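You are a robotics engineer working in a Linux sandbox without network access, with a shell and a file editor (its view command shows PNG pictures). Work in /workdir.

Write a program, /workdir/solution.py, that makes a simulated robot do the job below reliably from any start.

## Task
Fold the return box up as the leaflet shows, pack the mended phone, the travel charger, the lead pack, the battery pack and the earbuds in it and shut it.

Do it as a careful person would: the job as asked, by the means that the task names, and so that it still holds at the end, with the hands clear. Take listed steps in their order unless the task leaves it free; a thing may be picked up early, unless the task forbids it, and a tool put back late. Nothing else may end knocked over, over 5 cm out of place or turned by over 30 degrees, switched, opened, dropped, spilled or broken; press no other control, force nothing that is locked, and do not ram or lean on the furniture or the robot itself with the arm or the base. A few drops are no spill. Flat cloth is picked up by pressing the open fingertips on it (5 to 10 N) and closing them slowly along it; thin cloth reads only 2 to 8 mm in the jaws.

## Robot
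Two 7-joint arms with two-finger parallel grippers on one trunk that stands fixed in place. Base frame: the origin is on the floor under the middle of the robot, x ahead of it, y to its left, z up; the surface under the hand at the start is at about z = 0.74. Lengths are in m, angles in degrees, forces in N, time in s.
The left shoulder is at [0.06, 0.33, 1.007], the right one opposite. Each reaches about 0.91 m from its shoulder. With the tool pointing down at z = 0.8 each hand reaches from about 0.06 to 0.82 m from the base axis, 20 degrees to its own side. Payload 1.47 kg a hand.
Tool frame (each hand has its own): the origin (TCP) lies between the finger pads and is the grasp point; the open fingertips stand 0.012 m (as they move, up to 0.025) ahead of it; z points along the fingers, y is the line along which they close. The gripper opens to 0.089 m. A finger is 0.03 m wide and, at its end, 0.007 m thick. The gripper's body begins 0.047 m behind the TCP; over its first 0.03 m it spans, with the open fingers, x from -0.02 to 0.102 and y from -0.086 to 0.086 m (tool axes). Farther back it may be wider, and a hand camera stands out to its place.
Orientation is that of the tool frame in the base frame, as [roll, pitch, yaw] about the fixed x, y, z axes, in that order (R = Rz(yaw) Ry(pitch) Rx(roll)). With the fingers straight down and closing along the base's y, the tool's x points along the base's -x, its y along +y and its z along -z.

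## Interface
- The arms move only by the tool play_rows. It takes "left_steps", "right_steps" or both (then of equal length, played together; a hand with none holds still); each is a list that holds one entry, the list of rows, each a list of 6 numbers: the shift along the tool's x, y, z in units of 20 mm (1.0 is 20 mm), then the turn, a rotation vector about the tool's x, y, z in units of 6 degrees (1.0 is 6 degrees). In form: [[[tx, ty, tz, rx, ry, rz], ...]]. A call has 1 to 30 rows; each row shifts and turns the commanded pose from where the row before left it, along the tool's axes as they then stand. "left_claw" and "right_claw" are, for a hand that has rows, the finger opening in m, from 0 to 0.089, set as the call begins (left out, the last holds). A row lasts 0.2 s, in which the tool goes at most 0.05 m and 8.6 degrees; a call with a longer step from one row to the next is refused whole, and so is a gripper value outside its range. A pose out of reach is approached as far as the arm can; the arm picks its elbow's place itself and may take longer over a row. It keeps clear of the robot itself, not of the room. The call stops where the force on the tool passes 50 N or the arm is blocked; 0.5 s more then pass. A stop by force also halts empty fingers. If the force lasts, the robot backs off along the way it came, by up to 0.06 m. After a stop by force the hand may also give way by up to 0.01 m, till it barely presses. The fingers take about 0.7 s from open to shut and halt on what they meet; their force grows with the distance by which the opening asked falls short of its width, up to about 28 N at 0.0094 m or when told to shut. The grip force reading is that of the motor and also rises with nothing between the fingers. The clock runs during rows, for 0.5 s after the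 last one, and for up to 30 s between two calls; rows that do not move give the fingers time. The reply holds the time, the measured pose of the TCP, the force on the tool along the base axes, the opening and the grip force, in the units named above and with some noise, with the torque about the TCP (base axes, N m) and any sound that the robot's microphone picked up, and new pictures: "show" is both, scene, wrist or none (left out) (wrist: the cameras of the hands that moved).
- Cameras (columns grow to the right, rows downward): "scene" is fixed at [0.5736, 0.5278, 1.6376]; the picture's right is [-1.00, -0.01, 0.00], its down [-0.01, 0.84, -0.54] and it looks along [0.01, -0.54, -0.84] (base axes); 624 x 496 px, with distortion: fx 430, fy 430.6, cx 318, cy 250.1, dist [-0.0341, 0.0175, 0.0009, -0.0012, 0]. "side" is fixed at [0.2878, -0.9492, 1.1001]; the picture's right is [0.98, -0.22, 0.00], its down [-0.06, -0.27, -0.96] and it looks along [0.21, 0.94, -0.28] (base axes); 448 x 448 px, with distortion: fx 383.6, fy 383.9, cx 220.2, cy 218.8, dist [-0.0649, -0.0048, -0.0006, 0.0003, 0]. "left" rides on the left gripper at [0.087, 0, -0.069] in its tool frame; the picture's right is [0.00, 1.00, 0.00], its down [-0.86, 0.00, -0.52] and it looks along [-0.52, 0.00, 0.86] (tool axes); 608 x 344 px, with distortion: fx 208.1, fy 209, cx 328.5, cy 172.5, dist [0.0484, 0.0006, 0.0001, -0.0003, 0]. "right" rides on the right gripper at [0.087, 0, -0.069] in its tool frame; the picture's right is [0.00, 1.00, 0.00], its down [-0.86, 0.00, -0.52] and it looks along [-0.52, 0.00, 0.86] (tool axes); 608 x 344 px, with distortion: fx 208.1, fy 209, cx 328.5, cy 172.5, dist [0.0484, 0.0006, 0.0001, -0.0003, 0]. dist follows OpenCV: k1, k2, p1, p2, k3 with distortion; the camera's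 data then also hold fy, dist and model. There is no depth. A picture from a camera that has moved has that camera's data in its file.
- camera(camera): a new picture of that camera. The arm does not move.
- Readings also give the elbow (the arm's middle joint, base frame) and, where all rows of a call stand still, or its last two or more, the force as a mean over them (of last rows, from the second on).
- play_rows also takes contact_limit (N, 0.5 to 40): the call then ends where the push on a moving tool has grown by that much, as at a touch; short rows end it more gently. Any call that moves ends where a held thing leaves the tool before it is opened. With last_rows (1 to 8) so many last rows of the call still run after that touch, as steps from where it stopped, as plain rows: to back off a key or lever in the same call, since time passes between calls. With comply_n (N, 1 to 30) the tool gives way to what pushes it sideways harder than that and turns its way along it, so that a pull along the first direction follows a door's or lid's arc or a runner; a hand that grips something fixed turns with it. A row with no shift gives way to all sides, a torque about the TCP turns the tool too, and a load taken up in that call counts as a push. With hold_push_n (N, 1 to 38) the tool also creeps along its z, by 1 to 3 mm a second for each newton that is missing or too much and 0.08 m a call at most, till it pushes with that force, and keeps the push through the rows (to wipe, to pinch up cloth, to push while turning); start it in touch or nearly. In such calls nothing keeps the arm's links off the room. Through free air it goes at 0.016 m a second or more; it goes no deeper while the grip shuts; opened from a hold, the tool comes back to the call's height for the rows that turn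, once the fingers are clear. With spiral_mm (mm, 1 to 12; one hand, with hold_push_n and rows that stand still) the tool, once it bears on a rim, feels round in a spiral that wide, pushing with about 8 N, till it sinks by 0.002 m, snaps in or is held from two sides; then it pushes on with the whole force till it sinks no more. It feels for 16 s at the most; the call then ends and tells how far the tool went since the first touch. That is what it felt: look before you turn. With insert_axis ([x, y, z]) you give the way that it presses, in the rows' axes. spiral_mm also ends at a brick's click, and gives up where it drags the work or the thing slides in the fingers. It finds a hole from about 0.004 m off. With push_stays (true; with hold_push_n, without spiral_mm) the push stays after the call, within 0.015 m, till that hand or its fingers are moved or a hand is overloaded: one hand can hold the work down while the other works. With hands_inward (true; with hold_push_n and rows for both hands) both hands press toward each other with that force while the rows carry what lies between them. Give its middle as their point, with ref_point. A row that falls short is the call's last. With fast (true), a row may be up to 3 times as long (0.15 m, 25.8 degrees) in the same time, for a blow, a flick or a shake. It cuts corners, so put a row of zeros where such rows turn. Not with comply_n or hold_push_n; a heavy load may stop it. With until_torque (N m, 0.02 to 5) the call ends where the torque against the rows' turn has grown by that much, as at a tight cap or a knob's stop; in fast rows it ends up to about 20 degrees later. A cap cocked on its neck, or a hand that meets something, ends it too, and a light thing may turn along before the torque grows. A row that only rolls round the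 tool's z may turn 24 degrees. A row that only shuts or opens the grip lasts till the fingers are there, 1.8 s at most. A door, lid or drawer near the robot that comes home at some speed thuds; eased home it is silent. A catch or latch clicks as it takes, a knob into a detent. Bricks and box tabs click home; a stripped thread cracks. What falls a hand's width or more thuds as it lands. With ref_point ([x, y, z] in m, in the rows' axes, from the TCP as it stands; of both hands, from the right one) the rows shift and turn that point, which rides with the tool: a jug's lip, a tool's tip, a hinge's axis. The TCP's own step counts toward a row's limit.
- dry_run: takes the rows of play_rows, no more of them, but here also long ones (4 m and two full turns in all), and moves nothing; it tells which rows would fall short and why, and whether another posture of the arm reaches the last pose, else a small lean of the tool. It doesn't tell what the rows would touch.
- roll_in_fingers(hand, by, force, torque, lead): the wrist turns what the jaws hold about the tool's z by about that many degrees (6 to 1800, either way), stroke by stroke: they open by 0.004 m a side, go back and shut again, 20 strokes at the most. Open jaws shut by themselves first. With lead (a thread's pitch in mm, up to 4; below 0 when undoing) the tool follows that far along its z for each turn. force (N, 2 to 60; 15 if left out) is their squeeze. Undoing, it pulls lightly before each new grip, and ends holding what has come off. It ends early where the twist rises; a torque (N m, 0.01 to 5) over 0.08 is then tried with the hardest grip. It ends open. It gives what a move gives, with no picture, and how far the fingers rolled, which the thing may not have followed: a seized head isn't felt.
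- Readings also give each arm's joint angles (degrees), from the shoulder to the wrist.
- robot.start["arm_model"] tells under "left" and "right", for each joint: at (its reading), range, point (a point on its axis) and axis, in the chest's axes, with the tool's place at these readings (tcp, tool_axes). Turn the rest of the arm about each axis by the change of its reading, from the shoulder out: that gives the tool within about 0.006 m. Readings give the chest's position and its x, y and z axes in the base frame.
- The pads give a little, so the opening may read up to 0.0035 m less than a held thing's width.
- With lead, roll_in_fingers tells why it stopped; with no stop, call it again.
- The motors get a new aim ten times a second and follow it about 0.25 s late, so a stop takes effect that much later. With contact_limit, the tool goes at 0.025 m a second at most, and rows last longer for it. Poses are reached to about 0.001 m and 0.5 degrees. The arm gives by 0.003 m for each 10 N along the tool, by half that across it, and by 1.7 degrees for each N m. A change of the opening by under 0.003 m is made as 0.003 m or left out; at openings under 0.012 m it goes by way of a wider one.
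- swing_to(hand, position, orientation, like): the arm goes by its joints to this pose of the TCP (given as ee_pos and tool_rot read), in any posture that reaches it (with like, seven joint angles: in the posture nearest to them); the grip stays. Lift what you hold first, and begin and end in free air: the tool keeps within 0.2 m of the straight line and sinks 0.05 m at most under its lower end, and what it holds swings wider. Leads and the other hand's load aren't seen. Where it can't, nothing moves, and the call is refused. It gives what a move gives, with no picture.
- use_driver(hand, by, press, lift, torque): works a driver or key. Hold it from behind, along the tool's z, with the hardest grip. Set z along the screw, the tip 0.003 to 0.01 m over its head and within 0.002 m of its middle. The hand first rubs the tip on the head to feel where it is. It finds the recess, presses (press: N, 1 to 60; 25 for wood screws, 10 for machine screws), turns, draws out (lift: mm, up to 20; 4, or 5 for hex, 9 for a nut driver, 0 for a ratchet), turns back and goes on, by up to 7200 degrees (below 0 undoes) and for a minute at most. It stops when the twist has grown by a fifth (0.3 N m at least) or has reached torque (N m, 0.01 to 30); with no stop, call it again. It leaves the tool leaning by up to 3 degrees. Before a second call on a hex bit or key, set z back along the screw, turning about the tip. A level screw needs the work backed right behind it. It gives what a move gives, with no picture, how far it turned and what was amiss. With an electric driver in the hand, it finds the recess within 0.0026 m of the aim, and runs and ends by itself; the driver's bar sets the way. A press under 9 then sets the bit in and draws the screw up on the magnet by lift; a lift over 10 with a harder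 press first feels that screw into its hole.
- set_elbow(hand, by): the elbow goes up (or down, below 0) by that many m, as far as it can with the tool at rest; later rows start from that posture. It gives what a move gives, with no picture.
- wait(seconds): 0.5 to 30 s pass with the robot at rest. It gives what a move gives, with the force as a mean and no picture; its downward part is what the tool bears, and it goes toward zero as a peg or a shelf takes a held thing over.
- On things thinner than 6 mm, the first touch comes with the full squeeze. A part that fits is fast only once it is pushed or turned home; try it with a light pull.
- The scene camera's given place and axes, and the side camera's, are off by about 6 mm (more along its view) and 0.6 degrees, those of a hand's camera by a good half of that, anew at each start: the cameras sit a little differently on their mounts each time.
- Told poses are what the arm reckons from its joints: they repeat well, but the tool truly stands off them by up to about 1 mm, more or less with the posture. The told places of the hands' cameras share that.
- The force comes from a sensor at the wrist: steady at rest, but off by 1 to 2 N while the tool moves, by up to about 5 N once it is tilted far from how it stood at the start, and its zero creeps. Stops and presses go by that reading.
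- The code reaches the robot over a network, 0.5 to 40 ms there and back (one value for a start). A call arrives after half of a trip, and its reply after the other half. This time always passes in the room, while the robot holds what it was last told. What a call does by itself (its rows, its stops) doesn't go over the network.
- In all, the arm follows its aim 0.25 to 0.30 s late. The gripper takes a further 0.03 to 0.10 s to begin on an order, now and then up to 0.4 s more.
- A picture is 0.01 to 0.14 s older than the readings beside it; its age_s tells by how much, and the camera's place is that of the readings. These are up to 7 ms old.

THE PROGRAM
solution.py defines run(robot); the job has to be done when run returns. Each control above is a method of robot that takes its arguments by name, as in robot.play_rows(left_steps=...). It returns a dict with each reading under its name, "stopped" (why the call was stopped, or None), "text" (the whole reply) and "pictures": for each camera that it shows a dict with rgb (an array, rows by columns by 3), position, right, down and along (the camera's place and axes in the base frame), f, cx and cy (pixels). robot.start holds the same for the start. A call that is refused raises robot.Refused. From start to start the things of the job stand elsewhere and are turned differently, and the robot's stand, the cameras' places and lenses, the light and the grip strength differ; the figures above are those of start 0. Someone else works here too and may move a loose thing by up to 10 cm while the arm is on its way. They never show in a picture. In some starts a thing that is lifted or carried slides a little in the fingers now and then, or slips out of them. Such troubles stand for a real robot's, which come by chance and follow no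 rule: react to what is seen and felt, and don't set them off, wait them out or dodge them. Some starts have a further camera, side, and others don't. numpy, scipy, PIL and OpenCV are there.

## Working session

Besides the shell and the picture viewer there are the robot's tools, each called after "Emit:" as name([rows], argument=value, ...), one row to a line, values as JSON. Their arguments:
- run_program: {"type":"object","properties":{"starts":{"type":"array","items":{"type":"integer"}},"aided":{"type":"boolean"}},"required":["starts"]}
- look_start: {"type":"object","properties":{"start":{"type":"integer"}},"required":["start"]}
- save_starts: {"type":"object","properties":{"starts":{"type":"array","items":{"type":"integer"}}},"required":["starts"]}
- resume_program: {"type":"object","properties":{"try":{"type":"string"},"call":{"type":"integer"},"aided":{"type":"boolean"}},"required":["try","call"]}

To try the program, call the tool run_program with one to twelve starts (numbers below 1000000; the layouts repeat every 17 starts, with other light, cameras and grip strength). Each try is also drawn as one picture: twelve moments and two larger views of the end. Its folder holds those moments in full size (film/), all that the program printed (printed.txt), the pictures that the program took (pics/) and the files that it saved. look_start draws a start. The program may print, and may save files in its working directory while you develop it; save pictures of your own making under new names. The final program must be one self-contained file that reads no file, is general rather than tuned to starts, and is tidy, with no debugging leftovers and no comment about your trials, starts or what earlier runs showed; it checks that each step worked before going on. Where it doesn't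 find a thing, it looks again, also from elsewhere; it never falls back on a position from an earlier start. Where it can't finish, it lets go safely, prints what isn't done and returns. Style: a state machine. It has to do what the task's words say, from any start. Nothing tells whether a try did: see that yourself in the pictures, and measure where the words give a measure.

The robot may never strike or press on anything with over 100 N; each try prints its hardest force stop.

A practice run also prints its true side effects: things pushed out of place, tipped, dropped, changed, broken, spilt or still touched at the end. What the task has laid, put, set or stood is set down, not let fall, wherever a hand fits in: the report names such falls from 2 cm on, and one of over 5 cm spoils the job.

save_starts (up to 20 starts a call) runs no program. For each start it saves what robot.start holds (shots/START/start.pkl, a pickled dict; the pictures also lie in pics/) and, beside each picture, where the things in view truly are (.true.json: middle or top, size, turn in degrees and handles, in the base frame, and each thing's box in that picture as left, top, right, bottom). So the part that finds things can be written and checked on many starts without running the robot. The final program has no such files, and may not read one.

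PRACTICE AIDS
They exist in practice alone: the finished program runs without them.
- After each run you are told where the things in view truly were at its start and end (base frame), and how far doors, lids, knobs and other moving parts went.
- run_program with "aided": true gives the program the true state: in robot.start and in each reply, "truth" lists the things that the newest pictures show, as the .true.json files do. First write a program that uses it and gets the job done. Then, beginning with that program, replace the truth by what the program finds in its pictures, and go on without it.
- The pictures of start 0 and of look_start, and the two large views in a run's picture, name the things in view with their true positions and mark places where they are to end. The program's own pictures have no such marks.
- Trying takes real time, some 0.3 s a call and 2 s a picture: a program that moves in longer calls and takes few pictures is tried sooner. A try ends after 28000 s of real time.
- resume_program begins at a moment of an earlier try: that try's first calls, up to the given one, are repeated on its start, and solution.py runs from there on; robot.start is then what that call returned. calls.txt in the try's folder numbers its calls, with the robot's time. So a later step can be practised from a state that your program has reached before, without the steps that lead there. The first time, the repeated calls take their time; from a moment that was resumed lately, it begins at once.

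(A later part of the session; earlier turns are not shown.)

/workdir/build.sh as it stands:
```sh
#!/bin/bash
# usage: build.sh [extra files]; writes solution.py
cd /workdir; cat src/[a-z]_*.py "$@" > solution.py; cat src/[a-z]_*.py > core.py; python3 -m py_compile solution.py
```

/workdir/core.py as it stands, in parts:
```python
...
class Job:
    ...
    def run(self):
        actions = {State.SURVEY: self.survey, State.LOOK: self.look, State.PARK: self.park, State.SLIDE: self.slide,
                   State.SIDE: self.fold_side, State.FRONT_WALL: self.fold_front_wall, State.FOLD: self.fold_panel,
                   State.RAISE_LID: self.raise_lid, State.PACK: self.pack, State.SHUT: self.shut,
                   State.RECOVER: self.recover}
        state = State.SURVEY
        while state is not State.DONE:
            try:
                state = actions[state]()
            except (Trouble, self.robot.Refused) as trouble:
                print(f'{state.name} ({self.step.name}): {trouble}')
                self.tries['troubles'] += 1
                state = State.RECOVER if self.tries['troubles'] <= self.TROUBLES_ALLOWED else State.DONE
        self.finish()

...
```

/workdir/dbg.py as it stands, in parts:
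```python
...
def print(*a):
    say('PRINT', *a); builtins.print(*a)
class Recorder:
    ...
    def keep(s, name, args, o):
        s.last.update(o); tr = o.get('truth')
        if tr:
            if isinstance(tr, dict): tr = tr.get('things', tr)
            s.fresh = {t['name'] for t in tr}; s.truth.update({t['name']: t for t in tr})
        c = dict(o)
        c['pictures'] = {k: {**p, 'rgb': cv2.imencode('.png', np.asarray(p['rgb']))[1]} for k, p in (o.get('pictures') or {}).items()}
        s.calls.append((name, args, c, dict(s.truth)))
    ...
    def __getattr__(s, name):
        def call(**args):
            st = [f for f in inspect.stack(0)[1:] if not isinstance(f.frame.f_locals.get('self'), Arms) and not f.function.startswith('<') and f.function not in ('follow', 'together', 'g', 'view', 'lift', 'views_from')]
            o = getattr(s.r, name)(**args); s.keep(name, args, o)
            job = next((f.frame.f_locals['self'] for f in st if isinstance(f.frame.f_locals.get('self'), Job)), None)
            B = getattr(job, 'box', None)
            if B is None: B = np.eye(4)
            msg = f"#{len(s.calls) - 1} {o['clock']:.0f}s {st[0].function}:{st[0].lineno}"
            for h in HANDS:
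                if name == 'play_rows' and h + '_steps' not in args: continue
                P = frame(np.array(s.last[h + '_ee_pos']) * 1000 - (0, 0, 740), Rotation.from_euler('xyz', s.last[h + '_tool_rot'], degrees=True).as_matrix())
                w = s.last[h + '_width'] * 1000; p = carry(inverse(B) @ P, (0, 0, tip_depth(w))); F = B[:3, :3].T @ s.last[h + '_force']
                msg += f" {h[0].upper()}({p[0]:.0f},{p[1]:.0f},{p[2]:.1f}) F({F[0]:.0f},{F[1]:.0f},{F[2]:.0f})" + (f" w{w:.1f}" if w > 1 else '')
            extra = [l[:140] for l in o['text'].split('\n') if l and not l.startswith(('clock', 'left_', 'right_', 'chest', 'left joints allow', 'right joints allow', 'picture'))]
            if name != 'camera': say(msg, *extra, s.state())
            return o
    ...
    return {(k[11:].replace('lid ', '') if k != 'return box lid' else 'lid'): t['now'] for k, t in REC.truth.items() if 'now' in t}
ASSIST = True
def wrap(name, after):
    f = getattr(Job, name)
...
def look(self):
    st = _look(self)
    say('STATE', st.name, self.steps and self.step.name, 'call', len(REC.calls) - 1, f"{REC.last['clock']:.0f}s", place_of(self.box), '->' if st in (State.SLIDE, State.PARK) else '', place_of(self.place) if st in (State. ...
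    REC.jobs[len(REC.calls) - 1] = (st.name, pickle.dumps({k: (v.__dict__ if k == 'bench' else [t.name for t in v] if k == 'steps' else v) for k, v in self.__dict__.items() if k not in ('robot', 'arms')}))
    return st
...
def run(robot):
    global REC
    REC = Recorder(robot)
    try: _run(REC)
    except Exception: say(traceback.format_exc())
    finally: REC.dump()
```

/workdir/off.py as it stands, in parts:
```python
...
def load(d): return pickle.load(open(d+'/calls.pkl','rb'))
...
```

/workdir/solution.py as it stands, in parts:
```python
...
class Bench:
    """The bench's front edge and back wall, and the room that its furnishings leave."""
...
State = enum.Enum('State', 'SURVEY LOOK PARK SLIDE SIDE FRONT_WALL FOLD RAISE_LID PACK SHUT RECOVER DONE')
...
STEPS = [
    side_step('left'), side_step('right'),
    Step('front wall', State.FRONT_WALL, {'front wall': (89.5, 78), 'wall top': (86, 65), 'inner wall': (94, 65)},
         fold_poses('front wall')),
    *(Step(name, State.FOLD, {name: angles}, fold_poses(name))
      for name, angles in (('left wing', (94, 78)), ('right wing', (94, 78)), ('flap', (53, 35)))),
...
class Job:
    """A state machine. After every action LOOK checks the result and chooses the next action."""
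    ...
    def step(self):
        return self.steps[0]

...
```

Emit:
run_program(starts=[11,4,3], aided=true)

```text
start 11: the program ran to its end; ended at 8 s after 4 calls; force stops 0; side effects: none; picture: runs/037_start11/film.png
truly, at the start (base frame, m): return box middle [0.382, 0.005, 0.741], turned -69.0 degrees; mended phone middle [0.39, 0.286, 0.748], turned 107.0 degrees; return box inside top [0.383, 0.006, 0.743], turned -69.0 degrees; travel charger middle [0.274, 0.201, 0.751], turned -164.0 degrees; lead pack middle [0.33, -0.325, 0.75], turned -154.0 degrees; battery pack middle [0.458, -0.26, 0.748], turned -18.0 degrees; earbuds middle [0.264, -0.198, 0.751], turned 10.0 degrees; return box left side middle [0.334, 0.132, 0.741], turned to 0.0 degrees (shut 90.0, open 0.0); return box left back ear middle [0.414, 0.162, 0.741], turned to 0.0 degrees (shut 90.0, open 0.0); return box right front ear middle [0.347, -0.152, 0.741], turned to -0.0 degrees (shut 90.0, open 0.0); return box leaflet middle [0.615, -0.365, 0.873], turned -92.0 degrees; return box back wall middle [0.461, 0.035, 0.741], turned to -0.0 degrees (shut 90.0, open 0.0); return box right side middle [0.429, -0.121, 0.741], turned to 0.0 degrees (shut 90.0, open 0.0); return box left front ear middle [0.252, 0.101, 0.741], turned to -0.0 degrees (shut 90.0, open 0.0); return box front wall middle [0.302, -0.024, 0.741], turned to -0.0 degrees (shut 90.0, open 0.0); return box left lid wing middle [0.495, 0.181, 0.741], turned to 0.0 degrees (shut 90.0, open 0.0)
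truly, at the end (base frame, m): return box middle [0.382, 0.005, 0.741], turned -69.0 degrees; mended phone middle [0.39, 0.286, 0.748], turned 107.0 degrees; return box inside top [0.383, 0.006, 0.743], turned -69.0 degrees; travel charger middle [0.274, 0.201, 0.751], turned -164.0 degrees; lead pack middle [0.33, -0.325, 0.75], turned -154.0 degrees; battery pack middle [0.458, -0.26, 0.748], turned -18.0 degrees; earbuds middle [0.264, -0.198, 0.751], turned 10.0 degrees; return box leaflet middle [0.615, -0.365, 0.873], turned -92.0 degrees; return box left back ear middle [0.414, 0.162, 0.741], turned to 0.0 degrees (shut 90.0, open 0.0); power bank sleeve middle [0.48, 0.475, 0.781], turned -90.0 degrees; return box left lid wing middle [0.495, 0.181, 0.741], turned to 0.0 degrees (shut 90.0, open 0.0); return box right front ear middle [0.347, -0.152, 0.741], turned to -0.0 degrees (shut 90.0, open 0.0); power bank lid middle [0.39, 0.475, 0.751], turned -90.0 degrees; return box left side middle [0.334, 0.132, 0.741], turned to 0.0 degrees (shut 90.0, open 0.0); return box right side middle [0.429, -0.121, 0.741], turned to 0.0 degrees (shut 90.0, open 0.0); shallow cell frame middle [0.303, 0.475, 0.746], turned -90.0 degrees
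truly, parts that move: return box left side turns from 90 (shut) to 0 (open) degrees: 0 at the start, 0 to 0 on the way, 0 at the end; return box left back ear turns from 90 (shut) to 0 (open) degrees: 0 at the start, 0 to 0 on the way, 0 at the end; return box right front ear turns from 90 (shut) to 0 (open) degrees: -0 at the start, -0 to -0 on the way, -0 at the end; return box back wall turns from 90 (shut) to 0 (open) degrees: -0 at the start, -0 to -0 on the way, -0 at the end; return box right side turns from 90 (shut) to 0 (open) degrees: 0 at the start, 0 to 0 on the way, 0 at the end; return box left front ear turns from 90 (shut) to 0 (open) degrees: -0 at the start, -0 to -0 on the way, -0 at the end; return box front wall turns from 90 (shut) to 0 (open) degrees: -0 at the start, -0 to -0 on the way, -0 at the end; return box left lid wing turns from 90 (shut) to 0 (open) degrees: 0 at the start, 0 to 0 on the way, 0 at the end

start 4: the program ran to its end; ended at 9 s after 4 calls; force stops 0; side effects: none; picture: runs/037_start4/film.png
truly, at the start (base frame, m): return box middle [0.527, -0.004, 0.741], turned -100.0 degrees; mended phone middle [0.358, 0.249, 0.748], turned -172.0 degrees; return box inside top [0.529, -0.004, 0.743], turned -100.0 degrees; travel charger middle [0.483, 0.274, 0.751], turned 145.0 degrees; lead pack middle [0.342, -0.242, 0.75], turned 78.0 degrees; battery pack middle [0.353, -0.144, 0.748], turned -74.0 degrees; earbuds middle [0.473, -0.319, 0.751], turned 159.0 degrees; return box left front ear middle [0.465, 0.144, 0.741], turned to -0.0 degrees (shut 90.0, open 0.0); return box right front ear middle [0.417, -0.121, 0.741], turned to -0.0 degrees (shut 90.0, open 0.0); return box left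 side middle [0.551, 0.129, 0.741], turned to 0.0 degrees (shut 90.0, open 0.0); return box right side middle [0.503, -0.137, 0.741], turned to 0.0 degrees (shut 90.0, open 0.0); return box inner wall middle [0.391, 0.021, 0.741], turned to -0.0 degrees (shut 90.0, open 0.0); return box wall top middle [0.417, 0.016, 0.741], turned to -0.0 degrees (shut 90.0, open 0.0); return box front wall middle [0.444, 0.011, 0.741], turned to -0.0 degrees (shut 90.0, open 0.0); return box right back ear middle [0.587, -0.152, 0.741], turned to 0.0 degrees (shut 90.0, open 0.0); return box left back ear middle [0.635, 0.114, 0.741], turned to 0.0 degrees (shut 90.0, open 0.0)
truly, at the end (base frame, m): return box middle [0.527, -0.004, 0.741], turned -100.0 degrees; mended phone middle [0.358, 0.249, 0.748], turned -172.0 degrees; return box inside top [0.529, -0.004, 0.743], turned -100.0 degrees; travel charger middle [0.483, 0.274, 0.751], turned 145.0 degrees; lead pack middle [0.342, -0.242, 0.75], turned 78.0 degrees; battery pack middle [0.353, -0.144, 0.748], turned -74.0 degrees; earbuds middle [0.473, -0.319, 0.751], turned 159.0 degrees; power bank lid middle [0.44, 0.425, 0.751], turned -90.0 degrees; power bank sleeve middle [0.53, 0.425, 0.781], turned -90.0 degrees; shallow cell frame middle [0.353, 0.425, 0.746], turned -90.0 degrees; return box left front ear middle [0.465, 0.144, 0.741], turned to -0.0 degrees (shut 90.0, open 0.0); return box right front ear middle [0.417, -0.121, 0.741], turned to -0.0 degrees (shut 90.0, open 0.0); return box right side middle [0.503, -0.137, 0.741], turned to 0.0 degrees (shut 90.0, open 0.0); return box left side middle [0.551, 0.129, 0.741], turned to 0.0 degrees (shut 90.0, open 0.0); return box leaflet middle [0.687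, -0.405, 0.873], turned -90.0 degrees; return box right back ear middle [0.587, -0.152, 0.741], turned to 0.0 degrees (shut 90.0, open 0.0)
truly, parts that move: return box left front ear turns from 90 (shut) to 0 (open) degrees: -0 at the start, -0 to -0 on the way, -0 at the end; return box right front ear turns from 90 (shut) to 0 (open) degrees: -0 at the start, -0 to -0 on the way, -0 at the end; return box left side turns from 90 (shut) to 0 (open) degrees: 0 at the start, 0 to 0 on the way, 0 at the end; return box right side turns from 90 (shut) to 0 (open) degrees: 0 at the start, 0 to 0 on the way, 0 at the end; return box inner wall turns from 90 (shut) to 0 (open) degrees: -0 at the start, -0 to -0 on the way, -0 at the end; return box wall top turns from 90 (shut) to 0 (open) degrees: -0 at the start, -0 to -0 on the way, -0 at the end; return box front wall turns from 90 (shut) to 0 (open) degrees: -0 at the start, -0 to -0 on the way, -0 at the end; return box right back ear turns from 90 (shut) to 0 (open) degrees: 0 at the start, 0 to 0 on the way, 0 at the end

start 3: the program ran to its end; ended at 9 s after 4 calls; force stops 0; side effects: none; picture: runs/037_start3/film.png
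truly, at the start (base frame, m): return box middle [0.49, 0.008, 0.741], turned -93.0 degrees; mended phone middle [0.486, 0.217, 0.748], turned 61.0 degrees; return box inside top [0.491, 0.008, 0.743], turned -93.0 degrees; travel charger middle [0.617, 0.27, 0.751], turned -141.0 degrees; lead pack middle [0.46, -0.296, 0.75], turned -52.0 degrees; battery pack middle [0.602, -0.211, 0.748], turned 92.0 degrees; earbuds middle [0.601, -0.31, 0.751], turned -92.0 degrees; return box left front ear middle [0.41, 0.148, 0.741], turned to -0.0 degrees (shut 90.0, open 0.0); return box left side middle [0.498, 0.143, 0.741], turned to 0.0 degrees (shut 90.0, open 0.0); return box front wall middle [0.405, 0.013, 0.741], turned to -0.0 degrees (shut 90.0, open 0.0); return box right front ear middle [0.395, -0.122, 0.741], turned to -0.0 degrees (shut 90.0, open 0.0); return box wall top middle [0.378, 0.014, 0.741], turned to -0.0 degrees (shut 90.0, open 0.0); return box right side middle [0.482, -0.127, 0.741], turned to 0.0 degrees (shut 90.0, open 0.0); return box left back ear middle [0.582, 0.138, 0.741], turned to 0.0 degrees (shut 90.0, open 0.0); return box inner wall middle [0.351, 0.016, 0.741], turned to -0.0 degrees (shut 90.0, open 0.0); return box back wall middle [0.575, 0.003, 0.741], turned to -0.0 degrees (shut 90.0, open 0.0)
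truly, at the end (base frame, m): return box middle [0.49, 0.008, 0.741], turned -93.0 degrees; mended phone middle [0.486, 0.217, 0.748], turned 61.0 degrees; return box inside top [0.491, 0.008, 0.743], turned -93.0 degrees; travel charger middle [0.617, 0.27, 0.751], turned -141.0 degrees; lead pack middle [0.46, -0.296, 0.75], turned -52.0 degrees; battery pack middle [0.602, -0.211, 0.748], turned 92.0 degrees; earbuds middle [0.601, -0.31, 0.751], turned -92.0 degrees; shallow cell frame middle [0.453, 0.425, 0.746], turned -90.0 degrees; return box left front ear middle [0.41, 0.148, 0.741], turned to -0.0 degrees (shut 90.0, open 0.0); power bank lid middle [0.54, 0.425, 0.751], turned -90.0 degrees; return box right front ear middle [0.395, -0.122, 0.741], turned to -0.0 degrees (shut 90.0, open 0.0); return box left side middle [0.498, 0.143, 0.741], turned to 0.0 degrees (shut 90.0, open 0.0); return box right side middle [0.482, -0.127, 0.741], turned to 0.0 degrees (shut 90.0, open 0.0); power bank sleeve middle [0.63, 0.425, 0.781], turned -90.0 degrees; return box right back ear middle [0.567, -0.132, 0.741], turned to 0.0 degrees (shut 90.0, open 0.0); return box left back ear middle [0.582, 0.138, 0.741], turned to 0.0 degrees (shut 90.0, open 0.0)
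truly, parts that move: return box left front ear turns from 90 (shut) to 0 (open) degrees: -0 at the start, -0 to -0 on the way, -0 at the end; return box left side turns from 90 (shut) to 0 (open) degrees: 0 at the start, 0 to 0 on the way, 0 at the end; return box front wall turns from 90 (shut) to 0 (open) degrees: -0 at the start, -0 to -0 on the way, -0 at the end; return box right front ear turns from 90 (shut) to 0 (open) degrees: -0 at the start, -0 to -0 on the way, -0 at the end; return box wall top turns from 90 (shut) to 0 (open) degrees: -0 at the start, -0 to -0 on the way, -0 at the end; return box right side turns from 90 (shut) to 0 (open) degrees: 0 at the start, 0 to 0 on the way, 0 at the end; return box left back ear turns from 90 (shut) to 0 (open) degrees: 0 at the start, 0 to 0 on the way, 0 at the end; return box inner wall turns from 90 (shut) to 0 (open) degrees: -0 at the start, -0 to -0 on the way, -0 at the end
```

```bash
cd /workdir && cut -c1-200 runs/037_start11/log.txt | tail -22
```

```text
  File "solution.py", line 1557, in run
    Job(robot).run()
    ~~~~~~~~~~~~~~^^
  File "solution.py", line 1113, in run
    state = actions[state]()
  File "solution.py", line 1188, in survey
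    views += self.views_from(REST)
             ~~~~~~~~~~~~~~~^^^^^^
  File "solution.py", line 1161, in views_from
    return [self.view(hand) for hand in poses]
            ~~~~~~~~~^^^^^^
  File "solution.py", line 1156, in view
    picture = picture or self.arms.picture(hand)
                         ~~~~~~~~~~~~~~~~~^^^^^^
  File "solution.py", line 350, in picture
    return self.note(self.robot.camera(camera=hand))['pictures'][hand]
                     ~~~~~~~~~~~~~~~~~^^^^^^^^^^^^^
  File "solution.py", line 1597, in call
    msg = f"#{len(s.calls) - 1} {o['clock']:.0f}s {st[0].function}:{st[0].lineno}"
                                 ~^^^^^^^^^
KeyError: 'clock'
```

```bash
cd /workdir && python3 - <<'E'
p='/workdir/dbg.py'; s=open(p).read()
s=s.replace("""o = getattr(s.r, name)(**args); s.keep(name, args, o)
""","""o = getattr(s.r, name)(**args); s.keep(name, args, o)
            if name == 'camera': return o
""")
s=s.replace("""        c = dict(o)
""","""        c = {**s.last, 'pictures': None, **o}
""")
s=s.replace("REC.jobs[len(REC.calls) - 1]","REC.jobs[BASE + len(REC.calls) - 1]").replace("'call', len(REC.calls) - 1","'call', BASE + len(REC.calls) - 1").replace("#{len(s.calls) - 1}","#{BASE + len(s.calls) - 1}").replace("ASSIST = True","ASSIST = True\nBASE = 0")
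open(p,'w').write(s)
E
cat > res.py <<'E'
"""usage: res.py RUNDIR CALL [extra.py]: builds a solution.py that goes on from the LOOK that ended at that call"""
import sys, pickle, zlib, base64, subprocess
d,call=sys.argv[1],int(sys.argv[2])
st,blob=pickle.load(open(d+'/jobs.pkl','rb'))[call]
open('/tmp/resume.py','w').write(f'''
import zlib, base64
BASE = {call}
def survey(self):
    d = pickle.loads(zlib.decompress(base64.b64decode({base64.b64encode(zlib.compress(blob))!r})))
    b = Bench.__new__(Bench); b.__dict__ = d.pop('bench'); names = d.pop('steps')
    self.__dict__.update(d); self.bench = b; self.steps = [t for t in STEPS if t.name in names]
    if self.unchecked: self.tries[self.step.name] -= 1
    self.unchecked = False
    return State.LOOK
Job.survey = survey
''')
subprocess.run(['./build.sh','dbg.py','/tmp/resume.py']+sys.argv[3:])
E
./build.sh dbg.py; head -12 runs/037_start11/calls.txt; cut -c1-200 runs/037_start11/log.txt | head -4; python3 - <<'E'
import pickle
for s in (11,4,3):
    c=pickle.load(open(f'/workdir/runs/037_start{s}/calls.pkl','rb'))
    for n,a,o,t in c: print(n,o.get('clock'),o.get('left_joint angles'),o.get('right_joint angles'), list(o) if n=='camera' else '')
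E
```

```text
1 3.7 s swing_to
2 7.3 s swing_to
3 8.4 s play_rows
4 8.4 s camera
#1 4s survey:1187 L(400,300,231.8) F(0,-0,-0) w88.7 R(386,-255,321.9) F(-0,0,-0) w88.7 |  B(382,5,21)
#2 7s survey:1187 L(400,300,231.9) F(0,0,-0) w88.7 R(400,-300,231.7) F(0,-0,-0) w88.7 |  B(382,5,21)
#3 8s survey:1188 L(401,299,220.4) F(0,0,-0) R(400,-300,221.0) F(-0,-0,-0) |  B(382,5,21)
Traceback (most recent call last):
start 0.0 [42.4, -15.5, -5.1, 114.2, -1.4, 81.3, -142.2] [73.4, -42.2, -41.1, 124.2, -26.2, 90.1, -139.6] 
swing_to 3.7 [4.2, -25.8, 0.7, 138.8, 0.3, 67.0, 4.7] [73.4, -42.2, -41.1, 124.2, -26.2, 90.1, -139.6] 
swing_to 7.3 [4.2, -25.8, 0.7, 138.8, 0.3, 67.0, 4.7] [4.9, -25.8, 0.2, 138.9, 0.0, 66.9, 5.2] 
play_rows 8.4 [4.3, -25.6, 0.8, 138.5, 0.3, 67.1, 4.9] [5.0, -25.9, 0.1, 138.7, -0.1, 67.1, 4.9] 
camera None None None ['stopped', 'text', 'taken', 'truth', 'pictures']
start 0.0 [39.2, -14.5, -14.2, 123.8, -3.7, 70.3, -153.2] [82.2, -25.4, -49.4, 120.9, -19.5, 77.0, -139.8] 
swing_to 3.9 [4.8, -25.9, 0.2, 138.9, 0.2, 66.9, 4.9] [82.2, -25.4, -49.4, 120.9, -19.5, 76.9, -139.8] 
swing_to 7.4 [4.8, -25.9, 0.2, 138.9, 0.1, 66.9, 4.8] [2.9, -26.0, 1.8, 139.0, 0.9, 66.9, 4.4] 
play_rows 8.6 [4.8, -25.9, 0.1, 138.9, 0.1, 66.9, 4.8] [3.1, -25.8, 1.8, 138.9, 0.9, 66.8, 4.2] 
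camera None None None ['stopped', 'text', 'taken', 'truth', 'pictures']
start 0.0 [41.2, -7.1, -11.5, 111.7, -1.5, 75.3, -149.8] [80.9, -31.3, -47.1, 120.4, -22.6, 82.7, -138.7] 
swing_to 3.9 [5.0, -25.7, 0.0, 138.7, 0.0, 67.0, 4.9] [80.9, -31.3, -47.1, 120.4, -22.6, 82.7, -138.7] 
swing_to 7.4 [5.0, -25.7, 0.0, 138.7, 0.0, 67.0, 4.8] [4.6, -25.8, 0.3, 138.8, 0.3, 67.1, 4.7] 
play_rows 8.6 [4.9, -25.9, 0.0, 138.9, 0.0, 67.0, 5.0] [4.6, -25.7, 0.5, 138.8, 0.0, 67.0, 5.0] 
camera None None None ['stopped', 'text', 'taken', 'truth', 'pictures']
```

Emit:
run_program(starts=[11], aided=true)

```text
start 11: the program ran to its end; ended at 604 s after 387 calls; force stops 0; side effects: none; picture: runs/038_start11/film.png
truly, at the start (base frame, m): return box middle [0.382, 0.005, 0.741], turned -69.0 degrees; mended phone middle [0.39, 0.286, 0.748], turned 107.0 degrees; return box inside top [0.383, 0.006, 0.743], turned -69.0 degrees; travel charger middle [0.274, 0.201, 0.751], turned -164.0 degrees; lead pack middle [0.33, -0.325, 0.75], turned -154.0 degrees; battery pack middle [0.458, -0.26, 0.748], turned -18.0 degrees; earbuds middle [0.264, -0.198, 0.751], turned 10.0 degrees; return box left side middle [0.334, 0.132, 0.741], turned to 0.0 degrees (shut 90.0, open 0.0); return box left back ear middle [0.414, 0.162, 0.741], turned to 0.0 degrees (shut 90.0, open 0.0); return box right front ear middle [0.347, -0.152, 0.741], turned to -0.0 degrees (shut 90.0, open 0.0); return box leaflet middle [0.615, -0.365, 0.873], turned -92.0 degrees; return box back wall middle [0.461, 0.035, 0.741], turned to -0.0 degrees (shut 90.0, open 0.0); return box right side middle [0.429, -0.121, 0.741], turned to 0.0 degrees (shut 90.0, open 0.0); return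 box left front ear middle [0.252, 0.101, 0.741], turned to -0.0 degrees (shut 90.0, open 0.0); return box front wall middle [0.302, -0.024, 0.741], turned to -0.0 degrees (shut 90.0, open 0.0); return box left lid wing middle [0.495, 0.181, 0.741], turned to 0.0 degrees (shut 90.0, open 0.0)
truly, at the end (base frame, m): return box middle [0.398, 0.078, 0.741], turned -91.0 degrees; mended phone middle [0.421, 0.076, 0.751], turned -1.0 degrees; return box inside top [0.4, 0.078, 0.743], turned -91.0 degrees; travel charger middle [0.373, 0.11, 0.754], turned -91.0 degrees; lead pack middle [0.399, 0.002, 0.753], turned 180.0 degrees; battery pack middle [0.401, 0.155, 0.751], turned 179.0 degrees; earbuds middle [0.376, 0.046, 0.754], turned 89.0 degrees; return box left lid wing middle [0.405, 0.184, 0.771], turned to 90.4 degrees (shut 90.0, open 0.0); return box left side middle [0.401, 0.189, 0.765], turned to 90.1 degrees (shut 90.0, open 0.0); return box left front ear middle [0.342, 0.161, 0.765], turned to 89.6 degrees (shut 90.0, open 0.0); return box left back ear middle [0.459, 0.161, 0.765], turned to 89.4 degrees (shut 90.0, open 0.0); return box leaflet middle [0.615, -0.365, 0.873], turned -92.0 degrees; power bank sleeve middle [0.48, 0.475, 0.781], turned -90.0 degrees; power bank lid middle [0.39, 0.475, 0.751], turned -90.0 degrees; return box lid middle [0.405, 0.078, 0.789], turned to 92.7 degrees (shut 90.0, open 0.0); return box wall top middle [0.34, 0.079, 0.789], turned to 86.1 degrees (shut 90.0, open 0.0)
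truly, parts that move: return box left side turns from 90 (shut) to 0 (open) degrees: 0 at the start, 0 to 156 on the way, 90.1 at the end; return box left back ear turns from 90 (shut) to 0 (open) degrees: 0 at the start, -63.2 to 156.6 on the way, 89.4 at the end; return box right front ear turns from 90 (shut) to 0 (open) degrees: -0 at the start, -65.1 to 126.3 on the way, 89.6 at the end; return box back wall turns from 90 (shut) to 0 (open) degrees: -0 at the start, -0.2 to 90.6 on the way, 87.3 at the end; return box right side turns from 90 (shut) to 0 (open) degrees: 0 at the start, 0 to 156.6 on the way, 89.9 at the end; return box left front ear turns from 90 (shut) to 0 (open) degrees: -0 at the start, -63.2 to 136.4 on the way, 89.6 at the end; return box front wall turns from 90 (shut) to 0 (open) degrees: -0 at the start, -0.1 to 89.9 on the way, 89.4 at the end; return box left lid wing turns from 90 (shut) to 0 (open) degrees: 0 at the start, 0 to 158.7 on the way, 90.4 at the end
FRONT_WALL (front wall): the front wall does not come up
```

```bash
cd /workdir && grep -v "^#" runs/038_start11/log.txt | cut -c1-190 | grep -v "things"
```

```text
  locate left side err [-1.9  0.3 -0.5] {}
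STATE PARK left side call 18 18s [380.1   4.6  20.5] -> [380.1   4.6  20.5] [[5, -30, 33, 148, -1, 47, 57], [13, -13, 19, 139, 0, 33, 11]]
  plan travel charger 3 left 42 [104.6  -0.   -0. ] [280.  320.   14.6]
  inhand travel charger nominal err [ 0.4 -1.6 -0.5] seen err [ 0.9 -3.4 -3.2] tilt 0 [ 0.3 -0.4]
  placed travel charger [  -0.2    3.2 -179.6] tilt 0
  locate left side err [-2.1 -0.1 -0.6] {}
STATE SIDE left side call 36 41s [380.1   4.2  20.4]   [[2, -31, 36, 148, 2, 47, 56], [12, -12, 19, 139, 0, 33, 11]]
  track left side err [-2.1  1.2 -0.2] {}
  track left side err [-2.8  1.6  0.2] {'left back ear': (0, -33), 'left front ear': (0, -33)}
  ASSIST box track left side [-2.8  1.6  0.2]
  locate left side err [-2.1 -0.1  0.4] {'left back ear': (81, 90)}
STATE SIDE right side call 68 101s [385.    2.2  20.4]   [[14, -27, 25, 148, -8, 47, 63], [12, -12, 19, 138, 1, 33, 10]]
  track right side err [-3.  -0.   0.7] {'left back ear': (81, 90)}
  track right side err [-4.4  0.8  0.3] {'left back ear': (81, 90), 'right front ear': (0, -34), 'right back ear': (0, -34)}
  ASSIST box track right side [-4.4  0.8  0.3]
  locate right side err [-1.5  0.1 -0.2] {'left back ear': (81, 90), 'right back ear': (81, 95)}
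STATE SLIDE front wall call 98 160s [390.5   9.5  22.8] -> [389.  80.   4.] [[13, -26, 25, 146, -8, 47, 62], [20, -11, 10, 138, -3, 33, 13]]
  locate front wall err [-1.9 -2.2  0.6] {'left back ear': (81, 90), 'right back ear': (81, 95)}
STATE FRONT_WALL front wall call 108 174s [389.2  76.7   4.6]   [[7, -29, 16, 152, -2, 39, 27], [18, -8, 23, 133, -14, 39, 47]]
  track front wall err [-0.5 -1.3  0.2] {'left back ear': (81, 90), 'right back ear': (81, 95)}
  track front wall err [-0.9 -1.2 -0.3] {'left back ear': (81, 90), 'right back ear': (81, 95)}
PRINT FRONT_WALL (front wall): the front wall does not come up
  locate front wall err [-1.1 -2.6  0.7] {'left back ear': (81, 90), 'right back ear': (81, 94), 'wall top': (3, 12)}
STATE FRONT_WALL front wall call 136 212s [396.   77.4   1.7]   [[8, -27, 14, 151, -3, 37, 27], [15, -8, 26, 132, -14, 40, 48]]
  track front wall err [-0.4 -0.5  0.2] {'left back ear': (81, 90), 'right back ear': (81, 94), 'wall top': (3, 12)}
  track front wall err [ 0.3 -1.1 -0.3] {'left back ear': (81, 90), 'right back ear': (81, 94), 'wall top': (3, 13)}
  locate front wall err [-1.2 -1.4  0.4] {'left back ear': (81, 90), 'right front ear': (75, 90), 'left front ear': (78, 90), 'right back ear': (81, 94)}
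STATE FOLD left wing call 182 274s [395.8  76.7  -0.6]   [[1, -25, 20, 149, 2, 36, 18], [20, -7, 21, 131, -17, 41, 53]]
  track left wing err [-1.4 -0.2  0.5] {'left back ear': (81, 90), 'right front ear': (75, 90), 'left front ear': (78, 90), 'right back ear': (81, 94)}
  locate left wing err [-1.4 -1.7  0.2] {'left back ear': (81, 90), 'right front ear': (75, 90), 'left front ear': (78, 90), 'right back ear': (81, 94)}
STATE FOLD right wing call 202 311s [396.6  77.3  -0.8]   [[3, -25, 19, 149, 2, 36, 20], [22, -8, 19, 133, -16, 40, 53]]
  track right wing err [-1.  -2.4  0.1] {'left back ear': (81, 90), 'right front ear': (75, 90), 'left front ear': (78, 90), 'right back ear': (81, 94)}
  locate right wing err [-0.8 -2.   0.7] {'left back ear': (81, 90), 'right front ear': (75, 90), 'left front ear': (78, 90), 'right back ear': (81, 94)}
STATE FOLD flap call 224 350s [396.2  76.   -0.3]   [[4, -25, 18, 150, 2, 36, 19], [24, -8, 17, 133, -16, 41, 53]]
  track flap err [-0.1 -1.9  0.2] {'left back ear': (81, 90), 'right front ear': (75, 90), 'left front ear': (78, 90), 'right back ear': (81, 94)}
  locate flap err [-1.2 -1.2  0.4] {'left back ear': (81, 90), 'right front ear': (75, 90), 'left front ear': (78, 90), 'right back ear': (81, 94)}
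STATE RAISE_LID raising the lid call 243 379s [396.8  76.9  -0.6]   [[1, -25, 20, 150, 3, 36, 18], [40, -7, 2, 132, -20, 41, 56]]
  locate raising the lid err [-1.  -2.5 -0. ] {'left back ear': (81, 90), 'right front ear': (75, 90), 'left front ear': (78, 90), 'right back ear': (81, 94)}
STATE PACK packing call 256 407s [396.9  74.5  -1. ]   [[30, -24, -8, 149, -17, 38, 33], [39, -7, 3, 133, -20, 42, 56]]
  plan mended phone 3 left 44 [17. -0. -0.] [420.9  74.1  -1. ]
  inhand mended phone nominal err [-0.   0.6 -0. ] seen err [ 0.1  6.  -6.8] tilt 0 [ 0.1 -3.6]
  placed mended phone [ 0.2 -5.1  0. ] tilt 0
  locate packing err [-1.1 -2.8 -0.1] {'left back ear': (81, 90), 'right front ear': (75, 90), 'left front ear': (78, 90), 'right back ear': (81, 94)}
STATE PACK packing call 274 432s [396.9  74.3  -1.1]   [[26, -24, -4, 149, -14, 37, 31], [36, -8, 6, 133, -19, 41, 55]]
  plan mended phone 5 left 44 [89.2 -0.  -0. ] [420.9  73.8  -1.1]
  inhand mended phone nominal err [ 0.2 -0.3 -0.5] seen err [ 0.2 -2.4 -1.9] tilt 0 [0.1 0. ]
  placed mended phone [0.1 1.2 0.1] tilt 0
  locate packing err [-1.2 -2.6 -0.3] {'left back ear': (81, 90), 'right front ear': (75, 90), 'left front ear': (78, 90), 'right back ear': (81, 94)}
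STATE PACK packing call 292 454s [396.7  74.4  -1.3]   [[22, -24, 0, 149, -12, 36, 30], [36, -8, 6, 133, -19, 41, 55]]
  plan travel charger 2 left 42 [106.7  -0.   -0. ] [374.4 105.9  88.7]
  inhand travel charger nominal err [1.8 0.4 0.3] seen err [ 3.2  0.4 -2.7] tilt 0 [ 1.2 -0.2]
  placed travel charger [   0.     2.4 -179.7] tilt 0
  locate packing err [-1.4 -2.5 -0.5] {'left back ear': (81, 90), 'right front ear': (75, 90), 'left front ear': (78, 90), 'right back ear': (81, 94)}
STATE PACK packing call 311 487s [396.6  74.5  -1.5]   [[24, -24, -2, 149, -13, 36, 30], [37, -8, 5, 134, -19, 41, 56]]
  plan earbuds 6 right 48 [-79.2  -0.   -0. ] [372.4  46.1  88.5]
  inhand earbuds nominal err [0.1 0.2 0.2] seen err [-2.8  0.2 -0.2] tilt 0 [-3. -0.]
  placed earbuds [-0.  -3.6 -0.5] tilt 0
  locate packing err [-1.3 -2.8 -0.4] {'left back ear': (81, 90), 'right front ear': (75, 90), 'left front ear': (78, 90), 'right back ear': (81, 94)}
  ASSIST box locate packing [-1.3 -2.8 -0.4]
STATE PACK packing call 329 509s [398.  77.  -1.]   [[23, -24, 0, 149, -12, 37, 30], [32, -8, 9, 133, -19, 42, 55]]
  plan lead pack 3 right 68 [116.1  -0.   -0. ] [399.6  -1.   -1. ]
  inhand lead pack nominal err [-0.6  0.1 -0.3] seen err [-0.6 -3.5 -2. ] tilt 1 [-0.3  5.1]
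  placed lead pack [  -0.7    3.  -180. ] tilt 0
  locate packing err [-0.9 -3.   0.2] {'left back ear': (81, 90), 'right front ear': (75, 90), 'left front ear': (78, 90), 'right back ear': (81, 94)}
  ASSIST box locate packing [-0.9 -3.   0.2]
STATE PACK packing call 347 534s [398.  77.  -1.]   [[21, -24, 1, 149, -12, 37, 29], [64, -8, -22, 132, -25, 42, 60]]
  plan battery pack 4 right 58 [-107.8   -0.    -0. ] [401.4 154.5  -1. ]
  inhand battery pack nominal err [ 0.4  1.6 -0.9] seen err [ 0.3 -0.6 -0.8] tilt 0 [ 0.1 -0.3]
  placed battery pack [  -0.4    0.5 -180. ] tilt 0
  locate packing err [-1.  -2.9  0. ] {'left back ear': (81, 90), 'right front ear': (75, 90), 'left front ear': (78, 90), 'right back ear': (81, 94)}
  ASSIST box locate packing [-1.  -2.9  0. ]
STATE SHUT shutting the lid call 366 563s [398.  77.  -1.]   [[20, -24, 2, 149, -11, 36, 28], [60, -8, -18, 133, -24, 42, 58]]
  locate shutting the lid err [-1.  -4.9 -0.3] {'left back ear': (81, 89), 'right front ear': (75, 90), 'left front ear': (78, 90), 'right back ear': (81, 89)}
  ASSIST box locate shutting the lid [-1.  -4.9 -0.3]
STATE DONE [] call 386 602s [398.  78.  -1.]   [[6, -25, 15, 149, -1, 36, 21], [46, -7, -4, 132, -21, 42, 57]]
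```

View /workdir/runs/038_start11/film.png

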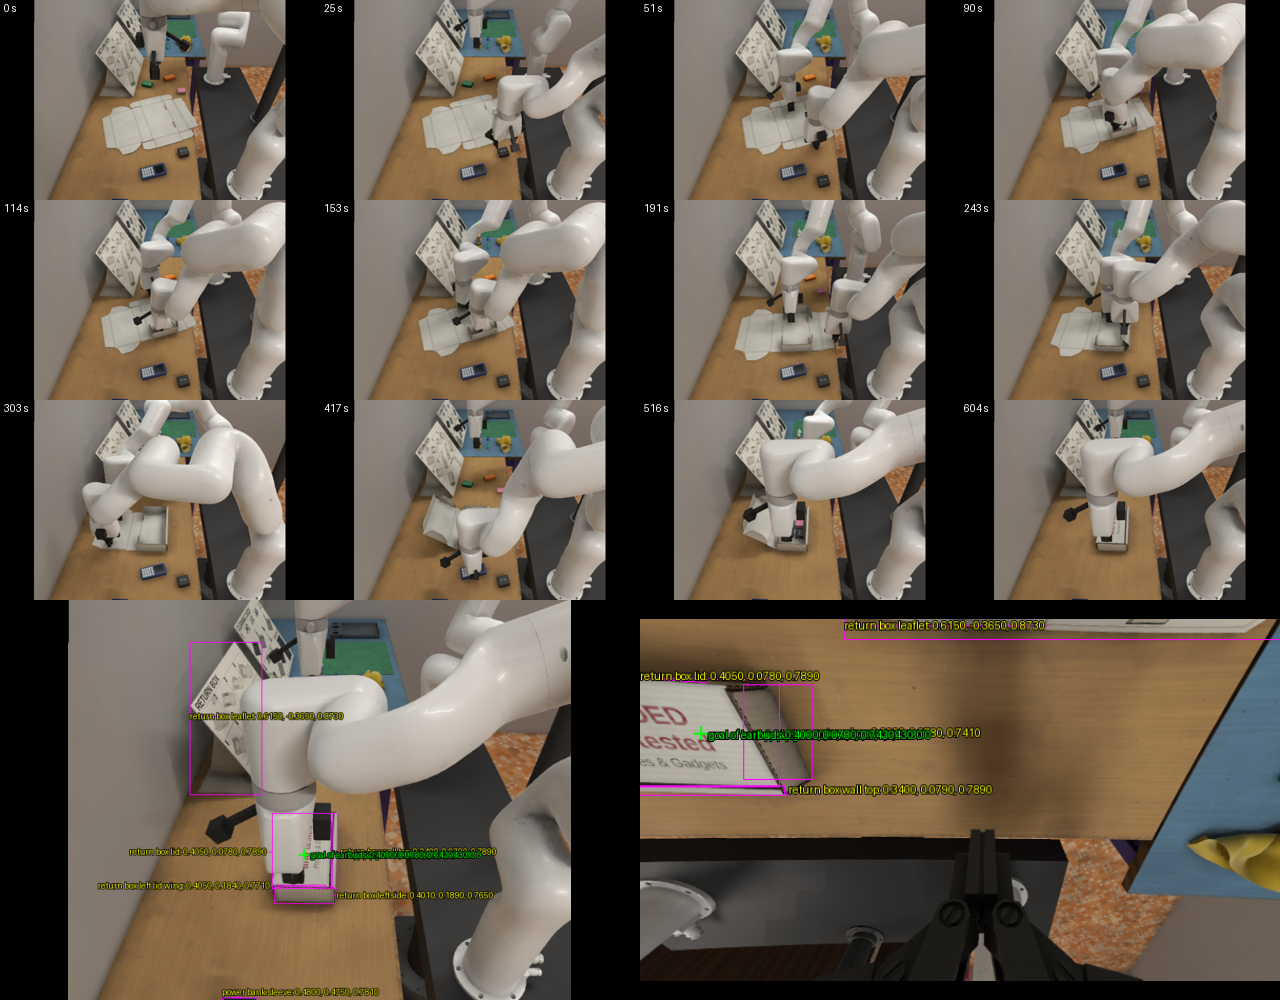

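```bash
cd /workdir && sed -n '/call 108/,/call 182/p' runs/038_start11/log.txt | grep "^#" | cut -c1-150 | sed 's/LBE[0-9]* //;s/RBE[0-9]* //;s/fold_front_wall/ffw/'
```

```text
#109 179s hold:1267 L(-176,63,29.7) F(0,0,-0) R(20,-50,4.2) F(-1,-0,-1) | RFE72 RS81 LFE78 WT1 B(391,79,4)
#110 181s hold:1269 R(22,-50,2.6) F(-2,-4,30) | RFE72 RS81 LFE78 WT1 B(391,80,4)
#113 183s engage:1277 L(-175,63,2.4) F(0,0,-0) | RFE72 RS81 LFE78 WT1 B(391,80,4)
#114 184s engage:1279 L(-175,62,2.5) F(0,0,-0) | RFE72 RS81 LFE78 WT1 B(391,80,4)
#115 185s engage:1283 L(-175,63,-1.0) F(0,0,-0) | RFE72 RS81 LFE78 WT1 B(391,80,4)
#116 186s engage:1283 L(-176,63,-1.8) F(-3,0,1) | RFE72 RS81 LFE78 WT1 B(391,80,4)
#117 188s engage:1289 L(-175,64,-2.4) F(-29,0,13) | RFE72 RS81 LFE78 WT1 B(391,80,4)
#118 189s engage:1296 L(-174,62,0.8) F(0,0,-1) | RFE72 RS81 LFE78 WT1 B(391,80,4)
#119 190s engage:1296 L(-170,63,1.0) F(0,0,-0) | RFE72 RS81 LFE78 WT1 B(391,80,4)
#120 191s engage:1296 L(-169,63,0.6) F(-4,-0,-0) | RFE72 RS81 LFE78 WT1 B(391,80,4)
#121 194s ffw:1361 L(-151,66,38.6) F(-11,6,4) | RFE72 RS81 LFE78 FW7 WT17 IW15 B(395,80,3)
#122 195s ffw:1363 L(-177,63,23.8) F(0,0,-0) | RFE72 RS81 LFE78 WT1 IW-1 B(395,80,3)
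#125 196s engage:1277 L(-175,63,1.6) F(1,0,-1) | RFE72 RS81 LFE78 WT1 IW-1 B(395,80,3)
#126 198s engage:1279 L(-175,63,1.9) F(0,-0,-0) | RFE72 RS81 LFE78 WT1 IW-1 B(395,80,3)
#127 199s engage:1289 L(-168,63,0.4) F(-6,-1,1) | RFE72 RS81 LFE78 WT1 IW-1 B(395,80,3)
#128 201s ffw:1367 L(-153,67,32.0) F(-14,6,4) | RFE72 RS81 LFE78 FW3 WT17 IW14 B(398,80,1)
#129 204s ffw:1367 L(-54,62,77.8) F(0,0,-0) | LS89 RFE72 RS81 LFE78 WT12 IW2 B(398,80,1)
#130 205s ffw:1369 L(-37,62,73.3) F(0,-0,-0) | LS89 RFE72 RS81 LFE78 WT12 B(398,80,1)
#131 206s recover:1127 L(-37,62,170.0) F(0,0,-0) | RFE72 RS81 LFE78 WT12 B(398,80,1)
#132 208s recover:1127 R(14,-53,151.5) F(-0,-0,0) | LS89 RFE72 RS81 LFE78 WT12 B(397,80,1)
#133 209s overview:1201 L(-37,62,170.2) F(0,0,-0) R(14,-53,151.3) F(-1,-0,-0) | LS89 RFE72 RS81 LFE78 WT12 B(397,80,1)
#134 212s overview:1202 L(50,120,190.1) F(0,-0,-1) R(50,-120,190.1) F(-1,-0,-1) | LS89 RFE72 RS81 LFE78 B(397,80,1)
#137 217s hold:1267 L(-175,63,30.1) F(0,0,-1) R(20,-50,4.8) F(-1,-0,0) | RFE72 RS81 LFE78 WT12 IW2 B(397,80,1)
#138 219s hold:1269 R(22,-48,2.7) F(-0,-1,29) | RFE72 RS81 LFE78 WT12 IW2 B(399,81,1)
#141 221s engage:1277 L(-175,63,3.0) F(1,-0,-1) | RFE72 RS81 LFE78 WT12 IW2 B(399,81,1)
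#142 222s engage:1279 L(-175,63,2.9) F(-0,0,-0) | RFE72 RS81 LFE78 WT12 IW2 B(399,81,1)
#143 223s engage:1283 L(-175,63,0.1) F(0,-0,-0) | RFE72 RS81 LFE78 WT11 IW2 B(399,81,1)
#144 225s engage:1283 L(-175,63,0.1) F(1,1,3) | RFE72 RS81 LFE78 WT11 IW2 B(399,81,1)
#145 226s engage:1289 L(-171,65,0.0) F(-18,4,12) | RFE72 RS81 LFE78 WT11 IW3 B(402,81,0)
#146 227s engage:1296 L(-170,65,1.2) F(-3,1,0) | RFE72 RS81 LFE78 WT12 IW4 B(402,81,0)
#147 228s engage:1296 L(-170,66,1.2) F(-7,-0,1) | RFE72 RS81 LFE78 WT12 IW4 B(403,81,0)
#148 231s ffw:1361 L(-148,65,40.4) F(-5,1,1) | RFE72 RS81 LFE78 FW9 WT33 IW15 B(403,81,0)
#149 232s ffw:1363 L(-177,62,24.7) F(1,0,-0) | RFE72 RS81 LFE78 WT13 IW4 B(403,81,0)
#152 234s engage:1277 L(-176,62,3.3) F(-3,-2,0) | RFE72 RS81 LFE78 WT12 IW4 B(403,81,0)
#153 235s engage:1279 L(-176,62,3.3) F(-3,-1,0) | RFE72 RS81 LFE78 WT12 IW4 B(403,81,0)
#154 236s engage:1289 L(-172,66,-0.1) F(-15,4,6) | RFE72 RS81 LFE78 WT9 IW2 B(406,80,-1)
#155 237s engage:1296 L(-171,66,1.5) F(-6,1,1) | RFE72 RS81 LFE78 WT11 IW3 B(406,80,-1)
#156 238s engage:1296 L(-171,67,1.4) F(-9,0,2) | RFE72 RS81 LFE78 WT11 IW3 B(407,80,-2)
#157 240s ffw:1367 L(-151,67,35.5) F(-7,1,2) | RFE72 RS81 LFE78 FW3 WT35 IW16 B(407,80,-2)
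#158 243s ffw:1367 L(-54,62,79.2) F(-1,1,1) | LS82 RFE83 RS76 LFE86 FW69 WT48 IW13 B(407,80,-2)
#159 244s ffw:1369 L(-35,62,75.3) F(-1,-0,3) | LS82 RFE91 RS77 LFE88 FW84 WT46 IW12 B(407,81,-2)
#160 245s ffw:1372 L(-66,62,74.9) F(-1,-0,1) w57.7 | LS82 RFE94 RS78 LFE90 FW88 WT40 IW10 B(407,81,-2)
#161 247s ffw:1373 L(-51,62,52.9) F(2,2,7) w59.2 | LS85 RFE95 RS85 LFE95 FW88 WT68 IW18 B(407,81,-2)
#162 248s ffw:1376 L(-51,62,43.7) F(2,0,6) w59.2 | LS88 RFE89 RS88 LFE89 FW84 WT82 IW21 B(407,81,-2)
#163 249s ffw:1376 L(-46,62,39.8) F(2,0,6) w49.6 | LS89 RFE89 RS89 LFE89 FW85 WT88 IW22 B(407,81,-2)
#164 250s ffw:1376 L(-42,62,36.7) F(2,0,8) w41.2 | LS90 RFE89 RS90 LFE89 FW86 WT92 IW23 B(407,81,-2)
#165 251s ffw:1376 L(-42,62,29.7) F(1,1,8) w38.1 | LS90 RFE90 RS90 LFE90 FW88 WT98 IW32 B(407,81,-2)
#166 253s ffw:1376 L(-43,62,16.9) F(2,0,4) w38.1 | LS90 RFE90 RS90 LFE90 FW88 WT97 IW50 B(407,81,-2)
#167 254s ffw:1376 L(-44,62,9.0) F(1,0,5) w37.5 | LS90 RFE90 RS90 LFE90 FW88 WT98 IW52 B(407,81,-2)
#168 255s ffw:1376 L(-47,62,7.1) F(4,0,-0) w31.3 | LS90 RFE90 RS90 LFE90 FW89 WT97 IW59 B(406,81,-2)
#169 256s ffw:1376 L(-49,62,7.5) F(6,1,0) w25.1 | LS90 RFE90 RS90 LFE90 FW89 WT97 IW61 B(404,81,-1)
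#170 257s ffw:1376 L(-52,62,7.6) F(6,-1,-0) w23.6 | LS90 RFE90 RS90 LFE90 FW89 WT93 IW68 B(403,81,0)
#171 259s ffw:1376 L(-55,62,7.9) F(4,-1,1) w19.5 | LS90 RFE90 RS90 LFE90 FW89 WT82 IW84 B(402,81,0)
#172 260s ffw:1379 L(-58,62,8.1) F(-1,1,6) w11.5 | LS90 RFE90 RS90 LFE90 FW90 WT70 IW107 B(403,81,0)
#173 262s ffw:1380 L(-59,62,7.8) F(-0,1,4) w9.3 | LS90 RFE90 RS90 LFE90 FW90 WT71 IW109 B(403,81,0)
#174 264s ffw:1381 L(-59,62,8.2) F(0,0,-0) w30.4 | LS90 RFE90 RS90 LFE90 FW90 WT78 IW101 B(403,81,0)
#175 264s ffw:1382 L(-60,63,79.4) F(-0,0,-1) w30.4 | LS90 RFE90 RS90 LFE90 FW90 WT79 IW100 B(403,81,0)
#176 268s ffw:1383 L(-58,0,79.7) F(0,0,-0) R(45,-123,171.6) F(0,-1,-0) | LS90 RFE90 RS90 LFE90 FW90 WT79 IW100 B(398,78,-1)
#177 269s ffw:1384 L(-58,0,54.8) F(-0,0,-0) | LS90 RFE90 RS90 LFE90 FW90 WT79 IW100 B(398,78,-1)
#178 271s ffw:1385 L(-57,-0,50.1) F(-1,3,13) heard: click, click | LS90 RFE90 RS90 LFE90 FW90 WT85 IW94 B(398,78,-1)
#179 272s overview:1201 L(-59,1,94.2) F(0,0,-1) R(45,-122,171.8) F(-1,-0,-0) | LS90 RFE90 RS90 LFE90 FW89 WT85 IW94 B(397,78,-1)
#180 274s overview:1202 L(50,121,190.2) F(0,0,-0) R(51,-120,189.9) F(-1,-0,-1) | LS90 RFE90 RS90 LFE90 WT85 B(397,78,-1)
```

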